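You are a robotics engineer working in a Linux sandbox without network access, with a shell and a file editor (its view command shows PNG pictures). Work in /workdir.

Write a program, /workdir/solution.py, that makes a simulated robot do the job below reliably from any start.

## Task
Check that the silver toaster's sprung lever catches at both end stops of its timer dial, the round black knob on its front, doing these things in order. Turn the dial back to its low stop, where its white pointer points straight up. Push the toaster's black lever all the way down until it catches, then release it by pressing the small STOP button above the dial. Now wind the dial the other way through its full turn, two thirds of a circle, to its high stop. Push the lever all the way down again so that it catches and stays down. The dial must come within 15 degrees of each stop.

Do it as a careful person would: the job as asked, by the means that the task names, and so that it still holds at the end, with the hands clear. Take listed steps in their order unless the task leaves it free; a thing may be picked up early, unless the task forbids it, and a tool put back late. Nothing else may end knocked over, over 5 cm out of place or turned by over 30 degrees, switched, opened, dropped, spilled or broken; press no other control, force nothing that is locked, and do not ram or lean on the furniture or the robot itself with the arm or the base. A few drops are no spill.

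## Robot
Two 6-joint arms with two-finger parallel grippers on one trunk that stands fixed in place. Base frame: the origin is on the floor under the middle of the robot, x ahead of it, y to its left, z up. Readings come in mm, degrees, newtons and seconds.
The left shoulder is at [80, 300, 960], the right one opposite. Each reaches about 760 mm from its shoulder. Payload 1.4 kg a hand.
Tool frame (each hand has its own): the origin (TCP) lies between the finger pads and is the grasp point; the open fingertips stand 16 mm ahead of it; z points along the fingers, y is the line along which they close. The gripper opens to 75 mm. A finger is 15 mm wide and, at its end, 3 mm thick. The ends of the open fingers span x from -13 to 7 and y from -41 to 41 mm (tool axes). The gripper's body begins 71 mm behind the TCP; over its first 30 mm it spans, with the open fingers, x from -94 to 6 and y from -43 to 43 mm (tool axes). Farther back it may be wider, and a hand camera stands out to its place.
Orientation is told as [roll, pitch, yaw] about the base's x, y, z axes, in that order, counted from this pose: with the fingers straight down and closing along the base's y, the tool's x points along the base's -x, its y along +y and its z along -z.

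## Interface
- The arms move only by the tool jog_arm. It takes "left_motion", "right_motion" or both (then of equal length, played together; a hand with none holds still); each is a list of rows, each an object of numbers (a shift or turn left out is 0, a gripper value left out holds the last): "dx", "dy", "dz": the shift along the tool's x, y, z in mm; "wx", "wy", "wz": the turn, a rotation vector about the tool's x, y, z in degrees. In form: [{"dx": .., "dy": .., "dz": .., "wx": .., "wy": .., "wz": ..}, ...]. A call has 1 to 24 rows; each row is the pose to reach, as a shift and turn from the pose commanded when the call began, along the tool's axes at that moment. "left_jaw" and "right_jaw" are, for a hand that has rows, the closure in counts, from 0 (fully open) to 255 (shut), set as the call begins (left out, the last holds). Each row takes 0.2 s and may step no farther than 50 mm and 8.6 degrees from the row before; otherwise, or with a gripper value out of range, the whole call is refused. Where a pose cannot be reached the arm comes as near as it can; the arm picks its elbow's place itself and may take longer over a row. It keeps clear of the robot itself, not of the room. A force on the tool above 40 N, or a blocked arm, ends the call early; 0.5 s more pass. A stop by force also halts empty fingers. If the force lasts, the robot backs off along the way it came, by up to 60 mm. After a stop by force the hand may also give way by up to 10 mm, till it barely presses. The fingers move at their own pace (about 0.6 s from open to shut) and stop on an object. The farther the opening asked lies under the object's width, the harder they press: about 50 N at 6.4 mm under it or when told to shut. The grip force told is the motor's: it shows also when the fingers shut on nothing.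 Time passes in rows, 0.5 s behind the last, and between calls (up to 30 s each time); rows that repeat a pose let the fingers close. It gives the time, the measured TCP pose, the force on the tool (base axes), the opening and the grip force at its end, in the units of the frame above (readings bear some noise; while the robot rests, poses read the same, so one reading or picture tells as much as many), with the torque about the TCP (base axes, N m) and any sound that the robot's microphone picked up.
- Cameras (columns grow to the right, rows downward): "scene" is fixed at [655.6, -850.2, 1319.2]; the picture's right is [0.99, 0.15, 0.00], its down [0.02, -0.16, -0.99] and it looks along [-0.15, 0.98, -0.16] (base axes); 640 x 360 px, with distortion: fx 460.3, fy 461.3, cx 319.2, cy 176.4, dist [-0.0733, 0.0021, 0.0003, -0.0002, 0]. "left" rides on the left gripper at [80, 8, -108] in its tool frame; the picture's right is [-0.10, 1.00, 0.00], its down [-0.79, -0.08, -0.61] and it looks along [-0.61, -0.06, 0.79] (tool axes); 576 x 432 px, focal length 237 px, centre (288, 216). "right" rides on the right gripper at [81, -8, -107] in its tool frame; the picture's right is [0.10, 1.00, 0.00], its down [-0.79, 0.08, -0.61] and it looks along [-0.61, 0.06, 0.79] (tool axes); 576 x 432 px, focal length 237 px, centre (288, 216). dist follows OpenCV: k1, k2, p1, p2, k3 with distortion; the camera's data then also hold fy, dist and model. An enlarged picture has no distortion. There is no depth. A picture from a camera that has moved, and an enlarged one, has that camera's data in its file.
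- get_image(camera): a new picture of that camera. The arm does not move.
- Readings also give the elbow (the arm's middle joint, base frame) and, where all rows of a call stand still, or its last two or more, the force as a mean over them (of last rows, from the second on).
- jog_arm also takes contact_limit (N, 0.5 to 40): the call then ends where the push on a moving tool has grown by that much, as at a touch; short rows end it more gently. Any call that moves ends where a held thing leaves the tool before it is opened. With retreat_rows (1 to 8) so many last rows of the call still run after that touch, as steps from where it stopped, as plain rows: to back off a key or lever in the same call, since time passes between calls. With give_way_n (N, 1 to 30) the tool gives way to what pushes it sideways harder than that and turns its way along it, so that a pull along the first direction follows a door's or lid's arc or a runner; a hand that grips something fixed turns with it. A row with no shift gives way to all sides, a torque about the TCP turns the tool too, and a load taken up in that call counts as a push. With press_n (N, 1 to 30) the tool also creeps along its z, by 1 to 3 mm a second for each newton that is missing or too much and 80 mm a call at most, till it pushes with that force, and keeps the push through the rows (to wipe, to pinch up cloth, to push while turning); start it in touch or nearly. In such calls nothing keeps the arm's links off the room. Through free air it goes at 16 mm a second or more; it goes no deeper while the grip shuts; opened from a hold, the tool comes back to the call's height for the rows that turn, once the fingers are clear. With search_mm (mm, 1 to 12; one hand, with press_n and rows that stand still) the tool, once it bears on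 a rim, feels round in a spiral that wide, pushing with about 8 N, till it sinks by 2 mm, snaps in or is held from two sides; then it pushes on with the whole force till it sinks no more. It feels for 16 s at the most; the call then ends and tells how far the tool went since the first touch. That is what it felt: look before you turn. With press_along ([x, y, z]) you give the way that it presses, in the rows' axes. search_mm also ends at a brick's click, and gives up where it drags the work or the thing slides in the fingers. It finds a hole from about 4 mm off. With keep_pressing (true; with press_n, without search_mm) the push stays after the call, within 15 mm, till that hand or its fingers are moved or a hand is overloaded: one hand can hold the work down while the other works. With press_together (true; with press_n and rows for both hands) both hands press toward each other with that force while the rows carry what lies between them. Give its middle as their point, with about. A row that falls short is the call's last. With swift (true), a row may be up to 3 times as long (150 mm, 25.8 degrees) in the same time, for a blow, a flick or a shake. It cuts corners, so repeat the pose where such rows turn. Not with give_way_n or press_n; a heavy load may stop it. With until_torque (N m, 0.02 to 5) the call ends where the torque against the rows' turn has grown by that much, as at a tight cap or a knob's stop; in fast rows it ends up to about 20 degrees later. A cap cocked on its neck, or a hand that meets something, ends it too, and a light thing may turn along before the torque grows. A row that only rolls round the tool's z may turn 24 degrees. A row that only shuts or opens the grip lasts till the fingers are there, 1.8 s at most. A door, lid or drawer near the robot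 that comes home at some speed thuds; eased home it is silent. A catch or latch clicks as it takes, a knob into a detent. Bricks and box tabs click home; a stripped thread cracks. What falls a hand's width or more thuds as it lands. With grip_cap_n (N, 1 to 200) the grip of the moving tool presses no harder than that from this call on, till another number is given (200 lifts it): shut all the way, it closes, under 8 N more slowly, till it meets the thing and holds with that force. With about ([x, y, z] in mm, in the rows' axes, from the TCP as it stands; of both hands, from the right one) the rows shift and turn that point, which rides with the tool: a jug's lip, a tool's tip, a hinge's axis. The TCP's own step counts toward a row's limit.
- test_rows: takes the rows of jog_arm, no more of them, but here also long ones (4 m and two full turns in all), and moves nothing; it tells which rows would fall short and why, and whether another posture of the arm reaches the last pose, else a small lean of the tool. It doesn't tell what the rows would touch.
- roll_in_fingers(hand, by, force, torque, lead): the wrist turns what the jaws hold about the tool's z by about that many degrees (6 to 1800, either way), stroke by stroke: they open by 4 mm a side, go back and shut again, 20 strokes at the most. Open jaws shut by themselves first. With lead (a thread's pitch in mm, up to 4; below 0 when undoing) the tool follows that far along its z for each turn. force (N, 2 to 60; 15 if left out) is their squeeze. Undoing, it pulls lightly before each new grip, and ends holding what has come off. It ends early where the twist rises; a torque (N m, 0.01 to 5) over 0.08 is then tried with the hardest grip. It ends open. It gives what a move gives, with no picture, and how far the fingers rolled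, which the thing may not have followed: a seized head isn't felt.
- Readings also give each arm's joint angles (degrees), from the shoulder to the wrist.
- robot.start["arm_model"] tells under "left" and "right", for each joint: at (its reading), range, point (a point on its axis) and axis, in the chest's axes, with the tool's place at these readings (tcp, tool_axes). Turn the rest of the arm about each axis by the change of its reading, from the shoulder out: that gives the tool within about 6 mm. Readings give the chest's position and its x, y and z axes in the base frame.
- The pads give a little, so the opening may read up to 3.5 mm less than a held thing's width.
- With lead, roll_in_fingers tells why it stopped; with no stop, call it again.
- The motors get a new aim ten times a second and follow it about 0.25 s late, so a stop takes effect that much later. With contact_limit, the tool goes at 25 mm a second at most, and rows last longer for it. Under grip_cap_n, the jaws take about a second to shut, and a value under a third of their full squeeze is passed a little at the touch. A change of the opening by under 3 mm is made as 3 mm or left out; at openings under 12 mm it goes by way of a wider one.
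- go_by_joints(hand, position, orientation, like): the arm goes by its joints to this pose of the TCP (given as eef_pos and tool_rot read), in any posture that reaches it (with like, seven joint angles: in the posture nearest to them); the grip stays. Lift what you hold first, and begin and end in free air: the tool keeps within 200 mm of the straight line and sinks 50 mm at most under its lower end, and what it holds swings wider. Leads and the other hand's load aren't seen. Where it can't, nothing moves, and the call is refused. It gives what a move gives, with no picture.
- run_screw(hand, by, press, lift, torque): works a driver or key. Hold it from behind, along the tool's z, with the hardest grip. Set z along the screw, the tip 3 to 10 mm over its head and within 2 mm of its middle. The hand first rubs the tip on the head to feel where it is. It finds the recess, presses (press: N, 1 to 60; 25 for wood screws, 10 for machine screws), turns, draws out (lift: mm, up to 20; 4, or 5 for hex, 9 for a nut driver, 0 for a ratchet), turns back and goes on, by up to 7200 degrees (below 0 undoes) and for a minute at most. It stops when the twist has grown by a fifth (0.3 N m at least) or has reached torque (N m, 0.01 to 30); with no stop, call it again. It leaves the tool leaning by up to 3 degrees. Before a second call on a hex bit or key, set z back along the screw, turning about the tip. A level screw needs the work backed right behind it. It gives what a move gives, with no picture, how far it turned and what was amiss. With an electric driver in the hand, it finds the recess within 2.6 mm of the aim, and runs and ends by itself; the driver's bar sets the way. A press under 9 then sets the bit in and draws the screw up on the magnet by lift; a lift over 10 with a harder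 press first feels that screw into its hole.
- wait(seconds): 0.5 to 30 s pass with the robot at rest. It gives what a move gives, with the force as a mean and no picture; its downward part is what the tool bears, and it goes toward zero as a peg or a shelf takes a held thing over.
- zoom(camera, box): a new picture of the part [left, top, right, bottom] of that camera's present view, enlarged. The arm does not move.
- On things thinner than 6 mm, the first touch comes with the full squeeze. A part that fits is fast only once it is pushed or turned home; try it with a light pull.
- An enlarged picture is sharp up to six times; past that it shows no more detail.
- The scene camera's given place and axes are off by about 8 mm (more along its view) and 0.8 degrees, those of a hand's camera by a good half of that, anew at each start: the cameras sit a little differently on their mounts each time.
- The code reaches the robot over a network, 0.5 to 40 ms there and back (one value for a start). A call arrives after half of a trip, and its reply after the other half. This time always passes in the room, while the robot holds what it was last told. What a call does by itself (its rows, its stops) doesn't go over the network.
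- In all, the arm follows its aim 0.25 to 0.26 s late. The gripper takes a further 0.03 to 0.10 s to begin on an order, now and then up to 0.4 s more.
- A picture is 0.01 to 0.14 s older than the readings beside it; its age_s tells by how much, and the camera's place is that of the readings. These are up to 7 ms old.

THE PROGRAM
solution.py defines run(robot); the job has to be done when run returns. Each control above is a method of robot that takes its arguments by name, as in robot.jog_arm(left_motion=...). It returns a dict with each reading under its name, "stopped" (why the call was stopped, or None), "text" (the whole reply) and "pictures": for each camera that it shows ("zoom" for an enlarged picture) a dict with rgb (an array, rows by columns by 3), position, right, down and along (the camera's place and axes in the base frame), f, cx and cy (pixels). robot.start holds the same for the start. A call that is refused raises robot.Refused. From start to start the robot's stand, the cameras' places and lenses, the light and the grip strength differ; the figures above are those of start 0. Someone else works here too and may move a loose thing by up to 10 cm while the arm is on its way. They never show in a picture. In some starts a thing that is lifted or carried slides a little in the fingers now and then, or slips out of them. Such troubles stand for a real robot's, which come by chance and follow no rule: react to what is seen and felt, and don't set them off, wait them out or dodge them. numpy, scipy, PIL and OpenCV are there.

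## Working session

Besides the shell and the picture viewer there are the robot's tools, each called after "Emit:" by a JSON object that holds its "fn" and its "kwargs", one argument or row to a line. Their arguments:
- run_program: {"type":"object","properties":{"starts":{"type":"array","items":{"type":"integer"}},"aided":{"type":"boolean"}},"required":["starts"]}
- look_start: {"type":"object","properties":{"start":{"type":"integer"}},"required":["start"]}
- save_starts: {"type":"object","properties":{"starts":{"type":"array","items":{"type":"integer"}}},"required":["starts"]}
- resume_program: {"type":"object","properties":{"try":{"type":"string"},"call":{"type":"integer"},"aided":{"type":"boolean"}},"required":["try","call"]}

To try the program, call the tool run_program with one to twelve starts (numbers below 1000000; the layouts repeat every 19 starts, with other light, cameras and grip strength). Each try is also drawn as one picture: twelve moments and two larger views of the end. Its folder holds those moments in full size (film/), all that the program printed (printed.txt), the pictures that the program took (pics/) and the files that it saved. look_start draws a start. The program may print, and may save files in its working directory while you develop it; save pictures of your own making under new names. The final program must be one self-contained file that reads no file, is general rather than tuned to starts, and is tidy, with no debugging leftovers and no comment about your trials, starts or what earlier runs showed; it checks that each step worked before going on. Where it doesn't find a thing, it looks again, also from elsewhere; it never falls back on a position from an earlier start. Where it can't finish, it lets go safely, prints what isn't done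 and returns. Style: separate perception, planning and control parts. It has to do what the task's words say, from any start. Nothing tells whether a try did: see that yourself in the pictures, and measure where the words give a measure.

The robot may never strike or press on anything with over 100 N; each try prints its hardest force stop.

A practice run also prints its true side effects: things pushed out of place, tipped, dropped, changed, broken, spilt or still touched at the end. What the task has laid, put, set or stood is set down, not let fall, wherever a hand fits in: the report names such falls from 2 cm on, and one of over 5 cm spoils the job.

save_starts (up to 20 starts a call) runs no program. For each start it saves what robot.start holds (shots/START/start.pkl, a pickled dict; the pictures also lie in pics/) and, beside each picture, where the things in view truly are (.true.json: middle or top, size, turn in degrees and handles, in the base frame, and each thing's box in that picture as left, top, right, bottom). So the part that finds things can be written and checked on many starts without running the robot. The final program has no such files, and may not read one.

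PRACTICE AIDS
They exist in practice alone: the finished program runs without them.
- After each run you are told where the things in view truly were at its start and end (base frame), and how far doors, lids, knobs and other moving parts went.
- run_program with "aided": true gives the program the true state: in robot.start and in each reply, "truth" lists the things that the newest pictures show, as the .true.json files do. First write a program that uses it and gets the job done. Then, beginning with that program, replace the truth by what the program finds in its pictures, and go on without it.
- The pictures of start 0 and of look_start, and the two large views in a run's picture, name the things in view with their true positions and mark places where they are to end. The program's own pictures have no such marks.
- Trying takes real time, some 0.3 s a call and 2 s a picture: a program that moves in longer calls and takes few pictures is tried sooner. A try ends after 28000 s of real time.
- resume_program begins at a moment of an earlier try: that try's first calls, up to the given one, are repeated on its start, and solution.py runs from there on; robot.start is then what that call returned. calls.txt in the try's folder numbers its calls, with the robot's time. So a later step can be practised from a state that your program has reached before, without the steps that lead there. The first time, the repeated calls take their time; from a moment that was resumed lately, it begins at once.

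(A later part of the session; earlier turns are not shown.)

```bash
cd /workdir && ls dev runs 2>/dev/null; ls; cat dev/p1_geometry.py dev/p2_perception.py
```

```text
dev:
common.py
dims.pkl
exp1.py
fitdims.py
fitfinger.py
jerr.py
kin.py
mk.sh
p1_geometry.py
p2_perception.py
p3_planning.py
p4_arm.py
rec.py
refit.py
sheet.py
tips.py
tperc.py

runs:
002_start1
003_start0
004_start0
005_start0
__pycache__
dev
pics
runs
shots
solution.py
start0
"""Check that the toaster's lever catches at both end stops of its timer dial.

The left hand does the whole job. Its camera is first calibrated on the fingers;
every step is then aimed by fitting an outline of the toaster's controls to a
fresh picture, and checked in another one. Lengths are in mm, angles in degrees,
poses are 4 x 4 matrices.
"""
from collections import namedtuple
from itertools import product

import cv2
import numpy as np
from scipy.ndimage import map_coordinates
from scipy.spatial.transform import Rotation


class Failed(Exception):
    """The job can't go on."""


# ------------------------------------------------------------------ geometry

FINGERS_DOWN = np.diag([-1.0, 1.0, -1.0])


def turn(x=0.0, y=0.0, z=0.0):
    """The pose that turns by this rotation vector."""
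    pose = np.eye(4)
    pose[:3, :3] = Rotation.from_rotvec([x, y, z], degrees=True).as_matrix()
    return pose


def shift(x=0.0, y=0.0, z=0.0):
    pose = np.eye(4)
    pose[:3, 3] = x, y, z
    return pose


def apply(pose, points):
    return np.asarray(points, float) @ pose[:3, :3].T + pose[:3, 3]


def motion_between(start, end):
    """Shift and rotation vector from one pose to another, in the first one's axes."""
    step = np.linalg.inv(start) @ end
    return np.r_[step[:3, 3], Rotation.from_matrix(step[:3, :3]).as_rotvec(degrees=True)]


def moved(pose, motion):
    return pose @ shift(*motion[:3]) @ turn(*motion[3:])


def tool_pose(position, angles):
    pose = shift(*position)
    pose[:3, :3] = Rotation.from_euler("xyz", angles, degrees=True).as_matrix() @ FINGERS_DOWN
    return pose


def tool_angles(pose):
    return Rotation.from_matrix(pose[:3, :3] @ FINGERS_DOWN).as_euler("xyz", degrees=True)


def grid(*axes):
    return np.stack(np.meshgrid(*axes, indexing="ij"), -1).reshape(-1, len(axes))


def span(reach, step):
    count = int(round(reach / step))
    return step * np.arange(-count, count + 1)


def block(xs, ys, zs, rounding=0.0):
    """Points whose convex hull is a box with rounded edges."""
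    low, high = np.array([xs, ys, zs], float).T
    cores = grid(*zip(low + rounding, high - rounding))
    if not rounding:
        return cores
    ways = grid(*[[-1.0, 0.0, 1.0]] * 3)
    ways = ways[ways.any(1)]
    ways /= np.linalg.norm(ways, axis=1, keepdims=True)
    return (cores[:, None] + rounding * ways).reshape(-1, 3)


def cylinder(xs, radius):
    around = np.radians(np.arange(0, 360, 7.5))
    return np.array([[x, radius * np.cos(a), radius * np.sin(a)] for x in xs for a in around])


# -------------------------------------------------------------------- shapes
# The toaster's frame lies where the dial's axis meets the front: x into the
# toaster, y to the left, z up. The dial's angle is a turn about x from straight up.

DIAL_LOW, DIAL_HIGH = 0.0, 240.0
DISC_FACE, BAR_TOP = -8.0, -20.0
BUTTON_MIDDLE = np.array([-6.5, 0.0, 55.0])
LEVER_TOP = np.array([-16.0, 75.0, 109.5])
LEVER_TRAVEL = 55.0

DISC = cylinder((-1.0, -6.7), 16.8)
BAR = block((BAR_TOP, DISC_FACE), (-5.0, 5.0), (-16.5, 16.5))
BUTTON = block((-6.2, -3.8), (-15.8, 15.8), (43.2, 66.8))
SLOT = block((0.0, 0.0), (71.25, 78.75), (15.2, 100.0))
LEVER = block((-27.9, -3.0), (55.6, 94.2), (96.2, 109.5), rounding=3.0)

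# A finger in the tool's frame, with y counted outward from its pad: the edge that
# the hand's camera sees, from the back over the tip, and a hull round all of it.
FINGER_EDGE = np.array([[-27.9, 0.0, -18.6], [-6.2, 0.0, 12.0], [6.3, 0.0, 12.5],
                        [8.4, 1.8, 10.3], [9.0, 6.0, -15.8]])
FINGER_HULL = np.array([[-7, -1, 13], [7, -1, 14], [9, 3, 12], [10, -1, -70], [10, 31, -70],
                        [-64, -1, -70], [-64, 31, -70]], float)
FINGER_LEAD = np.array([-6.2, 0.0, 12.0])    # the corner that meets an upright face
FINGER_HEEL = np.array([6.3, 0.0, 12.5])     # the corner that meets a level top


def both_fingers(shape, gap):
    return [(shape + [0, gap / 2, 0]) * [1, side, 1] for side in (-1, 1)]


# ---------------------------------------------------------------- perception

Outline = namedtuple("Outline", "points normals")
Fit = namedtuple("Fit", "pose support length")


class View:
    """A picture of the hand's camera, with what the fingers hide in it."""

    def __init__(self, picture, tool, gap, mount):
        self.rgb = np.asarray(picture["rgb"], np.float32)
        self.grey = cv2.GaussianBlur(self.rgb.mean(2), (0, 0), 0.8)
        self.focal = picture["f"]
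        self.centre = np.array([picture["cx"], picture["cy"]]) - 0.5
        self.tool, self.gap = tool, gap
        told = shift(*picture["position"])
        told[:3, :3] = np.column_stack([picture["right"], picture["down"], picture["along"]])
        self.camera = tool @ mount @ np.linalg.inv(tool) @ told
        self.to_camera = np.linalg.inv(self.camera)
        self.hidden = np.zeros(self.grey.shape, np.uint8)
        for finger in both_fingers(FINGER_HULL, gap):
            self.cover(self.hidden, apply(tool, finger))

    def project(self, points):
        local = apply(self.to_camera, points)
        return self.centre + self.focal * local[..., :2] / np.maximum(local[..., 2:], 1.0)

    def scale(self, pose):
        """Pixels per mm at this place."""
        return self.focal / max(apply(self.to_camera, pose[:3, 3])[2], 50.0)

    def cover(self, mask, points):
        hull = cv2.convexHull(np.round(self.project(points)).astype(np.int32))
        cv2.fillConvexPoly(mask, hull, 1)
        cv2.polylines(mask, [hull], True, 1, 4)

    def sample(self, pixels, image=None):
        image = self.grey if image is None else image
        return map_coordinates(image, np.moveaxis(pixels, -1, 0)[::-1], order=1, mode="nearest")

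    def shows(self, pixels, hidden=None):
        hidden = self.hidden if hidden is None else hidden
        where = np.moveaxis(pixels, -1, 0)[::-1]
        return map_coordinates(hidden, where, order=0, cval=1) == 0

    def slopes(self, blur):
        """Which way the picture gets brighter, as vectors of length 0 to 1."""
        level = np.log(cv2.GaussianBlur(self.grey, (0, 0), blur) + 10.0)
        slope = np.dstack(np.gradient(level)[::-1]) * blur
        slope /= np.linalg.norm(slope, axis=2, keepdims=True) + 0.06
        slope[self.hidden > 0] = 0
        slope[[0, -1]] = slope[:, [0, -1]] = 0
        return slope


def trace(view, pose, corners, spacing):
    """Evenly spaced points on a line, with the normals to its right in the picture."""
    steps = np.diff(view.project(apply(pose, corners)), axis=0)
    lengths = np.linalg.norm(steps, axis=1) + 1e-9
    ends = np.r_[0, np.cumsum(lengths)]
    stride = spacing * view.scale(pose)
    marks = np.arange(stride / 2, ends[-1], stride)
    side = np.searchsorted(ends, marks) - 1
    points = np.column_stack([np.interp(marks, ends, corners[:, k]) for k in range(3)])
    return Outline(points, steps[side, ::-1] * [1, -1] / lengths[side, None])


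def silhouette(view, pose, solid, spacing, behind=None):
    """The outline of a convex solid, without what lies behind another one."""
    pixels = view.project(apply(pose, solid)).astype(np.float32)
    ring = cv2.convexHull(pixels, returnPoints=False)[:, 0]
    outline = trace(view, pose, solid[np.r_[ring, ring[0]]], spacing)
    if behind is None:
        return outline
    covered = np.zeros_like(view.hidden)
    view.cover(covered, apply(pose, behind))
    free = view.shows(view.project(apply(pose, outline.points)), covered)
    return Outline(outline.points[free], outline.normals[free])


def joined(outlines):
    return Outline(*(np.concatenate(part) for part in zip(*outlines)))


def front_outline(view, pose, spacing, dial=None, lever_up=True):
    """The dark parts of the toaster's front, as this view would show them."""
    bar = None if dial is None else apply(turn(x=dial), BAR)
    lever = LEVER if lever_up else LEVER - [0, 0, LEVER_TRAVEL]
    parts = [silhouette(view, pose, DISC, spacing, behind=bar),
             silhouette(view, pose, BUTTON, spacing),
             silhouette(view, pose, SLOT, spacing, behind=lever)]
    if lever_up:
        parts.append(silhouette(view, pose, LEVER, spacing))
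    return joined(parts)


def finger_outline(view, pose, spacing):
    one, other = both_fingers(FINGER_EDGE, view.gap)
    return joined([trace(view, pose, one[::-1], spacing), trace(view, pose, other, spacing)])


def edge_scores(view, slopes, pose, outline, shifts):
    """How well the outline lies on dark-to-bright edges, for each shift of it."""
    if not len(outline.points):
        return np.zeros(len(shifts))
    points = apply(view.to_camera @ pose, outline.points).astype(np.float32)
    x, y, z = (shifts @ view.to_camera[:3, :3].T).T.astype(np.float32)
    height, width = view.grey.shape
    total = np.zeros(len(shifts), np.float32)
    for point, normal in zip(points, outline.normals):
        zoom = view.focal / np.maximum(z + point[2], 1.0)
        columns = np.clip((x + point[0]) * zoom + view.centre[0] + 0.5, 0, width - 1).astype(int)
        rows = np.clip((y + point[1]) * zoom + view.centre[1] + 0.5, 0, height - 1).astype(int)
        total += slopes[rows, columns] @ normal
    return total / len(points)


def best_place(view, poses, outline_at, sideways, depth):
    """The best of these poses, each tried with shifts across and along the view."""
    slopes = view.slopes(max(1.0, view.scale(poses[0])))
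    sight = poses[0][:3, 3] - view.camera[:3, 3]
    ways = np.vstack([view.camera[:3, :2].T, sight / np.linalg.norm(sight)])
    shifts = grid(span(sideways, 1.5), span(sideways, 1.5), span(depth, 5.0)) @ ways
    scores = np.array([edge_scores(view, slopes, pose, outline_at(pose, 4.0), shifts)
                       for pose in poses])
    which, where = np.unravel_index(scores.argmax(), scores.shape)
    return shift(*shifts[where]) @ poses[which]


def edge_offsets(view, pixels, normals, reach):
    """Distance along each normal to the nearby dark-to-bright edge, NaN where there is none."""
    steps = span(reach + 2.0, 0.5)
    line = pixels[:, None] + steps[:, None] * normals[:, None]
    along = normals[:, None, ::-1] * [1, -1]
    level = sum(view.sample(line + k * along) for k in (-1, 0, 1)) / 3
    rise = np.gradient(level, axis=1)
    peak = (rise >= np.roll(rise, 1, 1)) & (rise >= np.roll(rise, -1, 1)) & (abs(steps) <= reach)
    merit = peak * rise / (level + 10.0) * np.exp(-0.5 * (steps / reach) ** 2)
    best = merit.argmax(1)[:, None]
    top = np.take_along_axis(rise, best, 1)
    weight = np.clip(rise - 0.5 * top, 0, None) * (abs(steps - steps[best]) <= 2.0)
    offsets = weight @ steps / (weight.sum(1) + 1e-9)
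    return np.where((merit.max(1) > 0.008) & (top[:, 0] > 0.8), offsets, np.nan)


def fit_outline(view, pose, outline_at, doubt):
    """Draw the outline onto the picture's edges; doubt is how far it may turn."""
    first, scale = pose, view.scale(pose)
    prior = np.diag(1.0 / np.array([20.0] * 3 + [doubt] * 3) ** 2)
    for reach in np.maximum(scale * np.array([4.0, 3.0, 2.0, 1.5, 1.0, 1.0]), 2.0):
        outline = outline_at(pose, 1.5)
        pixels = view.project(apply(pose, outline.points))
        shown = view.shows(pixels)
        offsets = edge_offsets(view, pixels, outline.normals, reach)
        used = shown & np.isfinite(offsets)
        if used.sum() < 20:
            return Fit(pose, 0.0, 0.0)
        points, normals = outline.points[used], outline.normals[used]
        edges = pixels[used] + offsets[used, None] * normals

        def misses(trial):
            return np.sum((edges - view.project(apply(trial, points))) * normals, axis=1)

        for _ in range(3):
            miss = misses(pose)
            effect = np.column_stack([miss - misses(moved(pose, d)) for d in 0.1 * np.eye(6)]) / 0.1
            weighted = effect.T / (1 + (4 * miss / reach) ** 2)
            pull = weighted @ miss - prior @ motion_between(first, pose)
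            pose = moved(pose, np.linalg.solve(weighted @ effect + prior, pull))
    close = np.sum(abs(misses(pose)) < max(0.8, 0.45 * scale))
    return Fit(pose, close / shown.sum(), 1.5 * close)


def find_mount(view):
    """The correction of the camera's place that puts the fingers where they show, or None."""
    vivid = 2 * view.rgb.max(2) - view.rgb.min(2)
    view.grey = cv2.GaussianBlur(vivid, (0, 0), 1.0)
    view.hidden[:] = 0

    def outline_at(pose, spacing):
        return finger_outline(view, pose, spacing / 2)

    guess = best_place(view, [view.tool], outline_at, sideways=10.0, depth=20.0)
    fit = fit_outline(view, guess, outline_at, doubt=0.2)
    return np.linalg.inv(fit.pose) @ view.tool if fit.support > 0.75 else None


def track_front(view, expected, dial=None, lever_up=True, sideways=9.0, doubt=1.0):
    """Fit the toaster's front near its expected pose."""
    def outline_at(pose, spacing):
        return front_outline(view, pose, spacing, dial, lever_up)

    poses = [expected]
    if doubt > 2.0:
        poses = [expected @ turn(x=roll) for roll in span(doubt, 2.0)]
    guess = best_place(view, poses, outline_at, sideways, depth=15.0)
    return fit_outline(view, guess, outline_at, doubt)


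def search_front(view):
    """Fit the toaster's front anywhere ahead of the camera; the best fits come first."""
    ahead = shift(*view.camera[:3, 3] + [330.0, 0.0, 0.0])
    shifts = grid(np.geomspace(170, 620, 19) - 330.0, span(260, 4.0), np.arange(-170, 90, 4.0))
    slopes = view.slopes(1.5)
    scores = np.zeros(len(shifts))
    for roll in (-4.0, 4.0):
        pose = ahead @ turn(x=roll)
        outline = joined([silhouette(view, pose, part, 6.0) for part in (DISC, BUTTON)])
        scores = np.maximum(scores, edge_scores(view, slopes, pose, outline, shifts))
    pixels = view.project(ahead[:3, 3] + shifts)
    fits = []
    for _ in range(5):
        best = scores.argmax()
        scores[np.linalg.norm(pixels - pixels[best], axis=1) < 10] = -1
        for yaw in (-20.0, 0.0, 20.0):
            guess = shift(*shifts[best]) @ ahead @ turn(z=yaw)
            fits.append(track_front(view, guess, sideways=4.5, doubt=8.0))
    return sorted(fits, key=lambda fit: -fit.support * fit.length)


def read_dial(view, pose):
    """The angle of the white pointer, or None where it doesn't show."""
    angles = np.arange(-60.0, 300.0)
    radii = np.linspace(6.0, 14.0, 9)

    def stripe(across):
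        sine, cosine = np.sin(np.radians(angles))[:, None], np.cos(np.radians(angles))[:, None]
        y, z = across * cosine - radii * sine, across * sine + radii * cosine
        pixels = view.project(apply(pose, np.dstack([np.full_like(y, BAR_TOP), y, z])))
        return np.median(view.sample(pixels) * view.shows(pixels), axis=1)

    white = sum(stripe(across) for across in (-1.0, 0.0, 1.0)) / 3
    black = np.maximum(stripe(-3.5), stripe(3.5))
    best = np.argmax(white - black)
    if white[best] < 1.5 * black[best] + 10:
        return None
    near = abs(angles - angles[best]) < 20
    weight = np.clip(white - (white[best] + black[best]) / 2, 0, None) * near
    return float(weight @ angles / weight.sum())


def read_lever(view, pose):
    """How far the lever is down, or None where it doesn't show."""
    slopes = view.slopes(max(1.0, 0.5 * view.scale(pose)))
    travels = np.arange(-3.0, LEVER_TRAVEL + 4.0, 0.5)
    scores = []
    for travel in travels:
        lowered = pose @ shift(z=-travel)
        outline = silhouette(view, lowered, LEVER, 2.0)
        scores.append(edge_scores(view, slopes, lowered, outline, np.zeros((1, 3)))[0])
    return float(travels[np.argmax(scores)]) if max(scores) > 0.3 else None
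```

```bash
cd /workdir && cat dev/p3_planning.py dev/p4_arm.py dev/exp1.py dev/rec.py dev/mk.sh dev/tperc.py
```

```text
# ------------------------------------------------------------------ planning
# Poses of the tool in the toaster's frame. The hand leans down by TILT: then its
# camera, which hangs below it, clears the counter and its body clears the toaster.

TILT = 25.0
MAX_ROLL = 85.0          # of the hand about the dial's axis, for room over the counter
MAX_SKEW = 20.0          # between bar and fingers; closing turns the dial by as much
OVERTURN = 3.0           # to come home to an end stop


def hand_at(point, corner=FINGER_LEAD, tilt=TILT):
    """The tool's pose with a corner of the fingertips at this point."""
    return shift(*point) @ tool_pose([0, 0, 0], [0, tilt - 90.0, 0]) @ shift(*-corner)


def at_dial(roll, clearance):
    """The fingers astride the dial's bar, so far from the disc."""
    return turn(x=roll) @ hand_at([DISC_FACE - clearance, 0.0, -2.0])


def overview(distance=75.0):
    """All controls show between and below the open fingers."""
    return hand_at([-distance, 40.0, 85.0])


def plan_stroke(angle, goal):
    """The hand's roll before and after the grip that turns the dial farthest toward the goal."""
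    way = np.sign(goal - angle)
    strokes = []
    for half_turns in (-180.0, 0.0, 180.0, 360.0):
        start = np.clip(angle - half_turns, -MAX_ROLL, MAX_ROLL)
        end = np.clip(goal + way * OVERTURN - half_turns, -MAX_ROLL, MAX_ROLL)
        if -5.0 <= way * (start + half_turns - angle) <= MAX_SKEW:
            strokes.append((way * (end + half_turns), start, end))
    return max(strokes)[1:]


def eased(count):
    """Shares of a way, in steps that are short at both of its ends."""
    return 0.5 - 0.5 * np.cos(np.pi * np.arange(1, count + 1) / count)


def straight(start, end, step=25.0):
    motion = motion_between(start, end)
    steps = max(np.linalg.norm(motion[:3]) / step, np.linalg.norm(motion[3:]) / 6.0)
    return [moved(start, share * motion) for share in eased(int(np.ceil(1.6 * steps)) + 1)]


def rolled(start, end, clearance):
    count = int(np.ceil(abs(end - start) / 4.0)) + 1
    return [at_dial(start + share * (end - start), clearance) for share in eased(count)]


# ------------------------------------------------------------------- control

class Kinematics:
    """The arm's chain of joints, from the model that the robot tells."""

    def __init__(self, start):
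        model = start["arm_model"]["left"]
        self.used = [k for k, axis in enumerate(model["axis"]) if any(axis)]
        chest = shift(*start["chest position"])
        chest[:3, :3] = np.transpose(start["chest axes"])
        tool = shift(*model["tcp"])
        tool[:3, :3] = Rotation.from_matrix(np.transpose(model["tool_axes"])).as_matrix()
        self.tool = chest @ tool
        self.rest = np.array(model["at"])[self.used]
        self.points = apply(chest, model["point"])[self.used]
        axes = np.array(model["axis"])[self.used] @ chest[:3, :3].T
        self.axes = axes / np.linalg.norm(axes, axis=1, keepdims=True)

    def forward(self, joints):
        """The tool's pose, and its motion (tool axes) for a degree of each joint."""
        chain, columns = np.eye(4), []
        for point, axis, angle in zip(self.points, self.axes, joints - self.rest):
            columns.append((apply(chain, point), chain[:3, :3] @ axis))
            chain = chain @ shift(*point) @ turn(*axis * angle) @ shift(*-point)
        pose = chain @ self.tool
        back = pose[:3, :3].T
        return pose, np.transpose([
            np.r_[back @ np.cross(np.radians(axis), pose[:3, 3] - point), back @ axis]
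            for point, axis in columns])

    def inverse(self, goal, joints):
        for _ in range(40):
            pose, effect = self.forward(joints)
            miss = motion_between(pose, goal)
            if abs(miss).max() < 0.01:
                return joints
            step = np.linalg.solve(effect.T @ effect + 1e-3 * np.eye(6), effect.T @ miss)
            joints = joints + step / max(1.0, abs(step).max() / 15.0)
        raise Failed("a pose is out of the arm's reach")


class Friction:
    """How far each joint's command has to lead it: a bias, and a band to either side."""

    def __init__(self):
        band = np.array([0.25, 0.7, 0.55, 0.55, 0.4, 0.3])
        self.state = np.column_stack([np.zeros(6), band])
        self.doubt = np.array([np.diag([0.3, 0.5 * width]) ** 2 for width in band])

    def lead(self, sides):
        return self.state[:, 0] + sides * self.state[:, 1]

    def sides(self, leads):
        return np.clip((leads - self.state[:, 0]) / np.maximum(self.state[:, 1], 0.05), -1, 1)

    def learn(self, joint, side, lead):
        """One step of a Kalman filter, on a joint that has just run freely."""
        doubt = self.doubt[joint] + np.diag([0.06, 0.03]) ** 2
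        mix = np.array([1.0, side])
        gain = doubt @ mix / (mix @ doubt @ mix + 0.13 ** 2)
        self.state[joint] += gain * (lead - mix @ self.state[joint])
        self.doubt[joint] = doubt - np.outer(gain, mix @ doubt)


class Arm:
    """The left arm. It keeps count of the commanded pose, which the soft joints trail."""

    def __init__(self, robot):
        self.robot = robot
        self.model = Kinematics(robot.start)
        self.friction = Friction()
        self.note(robot.start)
        self.aim = self.pose

    def note(self, reply):
        self.reply = reply
        self.pose = tool_pose(reply["left_eef_pos"], reply["left_tool_rot"])
        self.gap = reply["left_finger_gap"]
        self.force = np.array(reply["left_ft_force"])
        self.joints = self.model.inverse(self.pose, np.array(reply["left_joint angles"])[self.model.used])

    def send(self, aims, **options):
        """Command these poses as they are."""
        for first in range(0, len(aims), 24):
            part = aims[first:first + 24]
            rows = [dict(zip(("dx", "dy", "dz", "wx", "wy", "wz"),
                             motion_between(self.aim, aim).tolist())) for aim in part]
            self.note(self.robot.jog_arm(left_motion=rows, **options))
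            self.aim = part[-1]
            if self.reply["stopped"]:
                self.aim = self.pose
                raise Failed(f"the arm was stopped: {self.reply['stopped']}")

    def go(self, goal):
        """A long way through free air; the commanded pose is known exactly afterward."""
        like = np.array(self.reply["left_joint angles"])
        like[self.model.used] = self.model.inverse(goal, self.joints)
        self.note(self.robot.go_by_joints(hand="left", position=goal[:3, 3].tolist(),
                                          orientation=tool_angles(goal).tolist(), like=like.tolist()))
        self.aim = goal

    def follow(self, path, free=True, **options):
        """Take the tool itself along a path, each joint's command leading by its friction."""
        joints = self.joints
        sides = self.friction.sides(self.model.inverse(self.aim, joints) - joints)
        run = np.zeros(6)
        aims = []
        for pose in path:
            step = self.model.inverse(pose, joints) - joints
            joints = joints + step
            sides = np.clip(sides + step / 0.08, -1, 1)
            run = np.where(run * step >= 0, run + step, step)
            aims.append(self.model.forward(joints + self.friction.lead(sides))[0])
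        before = self.joints
        self.send(aims, **options)
        leads = self.model.inverse(self.aim, self.joints) - self.joints
        ran = (abs(sides) == 1) & ((abs(run) > 1.0) | (sides * (self.joints - before) > 0.1))
        for joint in np.flatnonzero(ran & free):
            self.friction.learn(joint, sides[joint], leads[joint])

    def move(self, goal, step=25.0, **options):
        self.follow(straight(self.pose, goal, step), **options)

    def settle(self, goal, within=1.2):
        for _ in range(4):
            if np.linalg.norm(motion_between(self.pose, goal)[:3]) < within:
                return
            self.follow([goal, goal])

    def set_gap(self, gap, squeeze=20.0):
        self.send([self.aim], left_jaw=int(round(255 * (1 - gap / 75.0))), grip_cap_n=squeeze)


class Camera:
    """The left hand's camera."""

    def __init__(self, robot, arm):
        self.robot, self.arm = robot, arm
        self.mount = np.eye(4)
        self.whole = self.view(robot.start["pictures"]["left"])

    def view(self, picture):
        return View(picture, self.arm.pose, self.arm.gap, self.mount)

    def look(self):
        self.whole = self.view(self.robot.get_image(camera="left")["pictures"]["left"])
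        return self.whole

    def look_at(self, points):
        """An enlarged picture that holds these points."""
        then = self.whole.tool @ np.linalg.inv(self.arm.pose)
        pixels = self.whole.project(apply(then, points))
        size = np.array(self.whole.grey.shape[::-1])
        low, high = np.clip(pixels.min(0) - 25, 0, size), np.clip(pixels.max(0) + 25, 0, size)
        half = size * np.clip(((high - low) / size).max(), 1 / 3, 1 / 1.6) / 2
        middle = np.clip((low + high) / 2, half, size - half)
        box = np.round(np.r_[middle - half, middle + half]).astype(int).tolist()
        return self.view(self.robot.zoom(camera="left", box=box)["pictures"]["zoom"])


def run(robot):
    arm=Arm(robot); cam=Camera(robot,arm)
    m=find_mount(cam.look_at(apply(arm.pose,np.vstack(both_fingers(FINGER_EDGE,arm.gap))))); print('mount',motion_between(np.eye(4),m))
    cam.mount=m
    arm.move(shift(-20,0,130)@arm.pose@turn(y=-15))
    arm.go(tool_pose([400,100,1050],[0,-65,0]))
    fits=search_front(cam.look()); S={'P':fits[0].pose,'d':None}; print([(round(f.support,2),f.length) for f in fits[:5]],motion_between(np.eye(4),S['P']))
    ALL=np.vstack([DISC,BUTTON,SLOT,LEVER])
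    def see(tag,lever_up=True,**k):
        v=cam.look_at(apply(S['P'],ALL)); f=track_front(v,S['P'],S['d'],lever_up,**k)
        if f.support>.5: S['P']=f.pose
        d=read_dial(v,S['P']); S['d']=d if d is not None else S['d']
        rel=np.linalg.inv(S['P'])@arm.pose
        print(len(robot.log)-1,arm.reply['time'],tag,'P',motion_between(np.eye(4),S['P']),round(f.support,2),f.length,'dial',d and round(d,1),'lev',read_lever(v,S['P']),'lead',apply(rel,FINGER_LEAD),'heel',apply(rel,FINGER_HEEL),'F',arm.force,'gap',arm.gap,'lag',arm.model.inverse(arm.aim,arm.joints)-arm.joints,flush=True)
    def to(T,within=1.2,**k):
        g=S['P']@T; arm.move(g,**k); e=motion_between(arm.pose,g)[:3]; arm.settle(g,within); print('   err',e,motion_between(arm.pose,g)[:3])
    to(overview(110),3); see('ov',doubt=4); to(overview(),3); see('ov')
    # touch test on the bare front
    to(hand_at([-20,35,20]),left_jaw=255); see('pre')
    for x in (-8,-5,-2,1,4,7):
        arm.follow([S['P']@hand_at([x,35,20])]*2,free=False) if x<=-5 else arm.send([shift(3,0,0)@arm.aim]*2)
        see(f'touch {x}')
    to(hand_at([-45,35,20]),3); arm.set_gap(32)
    to(at_dial(0,30),3); see('d0')
    a,b=plan_stroke(S['d'],0); print(a,b)
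    arm.follow([S['P']@T for T in rolled(0,a,30)]); see('d1')
    to(at_dial(a,18)); see('d2'); to(at_dial(a,4),step=8,free=False); see('d3')
    arm.set_gap(0,15); see('grip')
    arm.follow([S['P']@T for T in rolled(a,b,4)],free=False); see('turned')
    arm.set_gap(32); to(at_dial(b,30),3); see('off')
    to(overview(),3,left_jaw=0); see('ov')
    to(hand_at(LEVER_TOP+[-30,0,12],FINGER_HEEL),3,left_jaw=255); see('l0')
    to(hand_at(LEVER_TOP+[0,0,8],FINGER_HEEL)); see('l1')
    for k in range(14):
        arm.send([shift(0,0,-4)@arm.aim,shift(0,0,-8)@arm.aim]); see(f'push {k}',lever_up=False)
        if abs(arm.force[2])>25: break
    to(hand_at(LEVER_TOP+[-5,0,15],FINGER_HEEL),5); to(overview(),3,left_jaw=0)
    for k in range(8):
        see('wait',lever_up=False); arm.note(robot.wait(seconds=10))


# ---- development recorder
import pickle as _pk
np.set_printoptions(precision=1,suppress=True,linewidth=200)
class Rec:
    def __init__(s,robot):
        s._r=robot; s.start=robot.start; s.Refused=robot.Refused; s.log=[('start',{},robot.start)]
    def __getattr__(s,name):
        def call(**kw):
            r=getattr(s._r,name)(**kw); s.log.append((name,kw,r))
            if name in('jog_arm','go_by_joints','wait'):
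                x=[l for l in r['text'].split('\n') if not l.startswith(('time','left_','right_','chest','left joints allow'))]
                if x or r['stopped']: print('      !',len(s.log)-1,r['time'],r['stopped'],x)
            return r
        return call
    def save(s): _pk.dump(s.log,open('log.pkl','wb'))
_run=run
def run(robot):
    rec=Rec(robot)
    try: _run(rec)
    finally: rec.save()
#!/bin/bash
cd /workdir; cat dev/p1_geometry.py dev/p2_perception.py dev/p3_planning.py dev/p4_arm.py "$@" > solution.py; python3 -m py_compile solution.py
import pickle,time,sys
exec(open('dev/p1_geometry.py').read()+open('dev/p2_perception.py').read())
np.set_printoptions(precision=2,suppress=True,linewidth=200)
def mk(pic,r,mount=np.eye(4)): return View(pic,tool_pose(r['left_eef_pos'],r['left_tool_rot']),r['left_finger_gap'],mount)
def draw(v,pose,dial=None,lever_up=True):
    im=v.rgb.astype(np.uint8).copy(); im[v.hidden>0,2]=110
    for q in v.project(apply(pose,front_outline(v,pose,1.5,dial,lever_up).points)): cv2.circle(im,tuple(np.round(q*16).astype(int)),12,(0,255,0),-1,cv2.LINE_AA,4)
    if dial is not None:
        q=v.project(apply(pose@turn(x=dial),[[BAR_TOP,0,0],[BAR_TOP,0,17]])); cv2.line(im,*map(tuple,np.round(q*16).astype(int)),(255,0,0),1,cv2.LINE_AA,4)
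    return im
def sheet(ims,name,cols=3):
    ims=ims+[ims[0]*0]*(-len(ims)%cols)
    cv2.imwrite(name,np.vstack([np.hstack(ims[i:i+cols]) for i in range(0,len(ims),cols)])[...,::-1])
if __name__=='__main__':
    for s in range(19):
        st=pickle.load(open(f'shots/{s}/start.pkl','rb')); t=time.time()
        m=find_mount(mk(st['pictures']['left'],st))
        print(s,None if m is None else motion_between(np.eye(4),m),round(time.time()-t,2))
        if s==0: M=m
    L=pickle.load(open('runs/003_start0/log.pkl','rb'))
    v=mk(L[2][1]['pictures']['left'],L[1][1],M); t=time.time()
    F=search_front(v); print(time.time()-t)
    for f in F: print(motion_between(np.eye(4),f.pose),round(f.support,2),f.length)
    P=F[0].pose; ims=[draw(v,P)]
    for tag,r,rd,_ in pickle.load(open('runs/004_start0/log.pkl','rb')):
        if tag=='zoomleft':
            v=mk(r['pictures']['zoom'],rd,M); t=time.time()
            f=track_front(v,P,dial=100); P=f.pose; t1=time.time()-t; d=read_dial(v,P)
            print(motion_between(shift(650,47,971),P),round(f.support,2),f.length,d and round(d,1),read_lever(v,P),round(t1,2),round(time.time()-t,2))
            ims.append(draw(v,P,d))
    sheet(ims[:9],'pics/s.png')
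```

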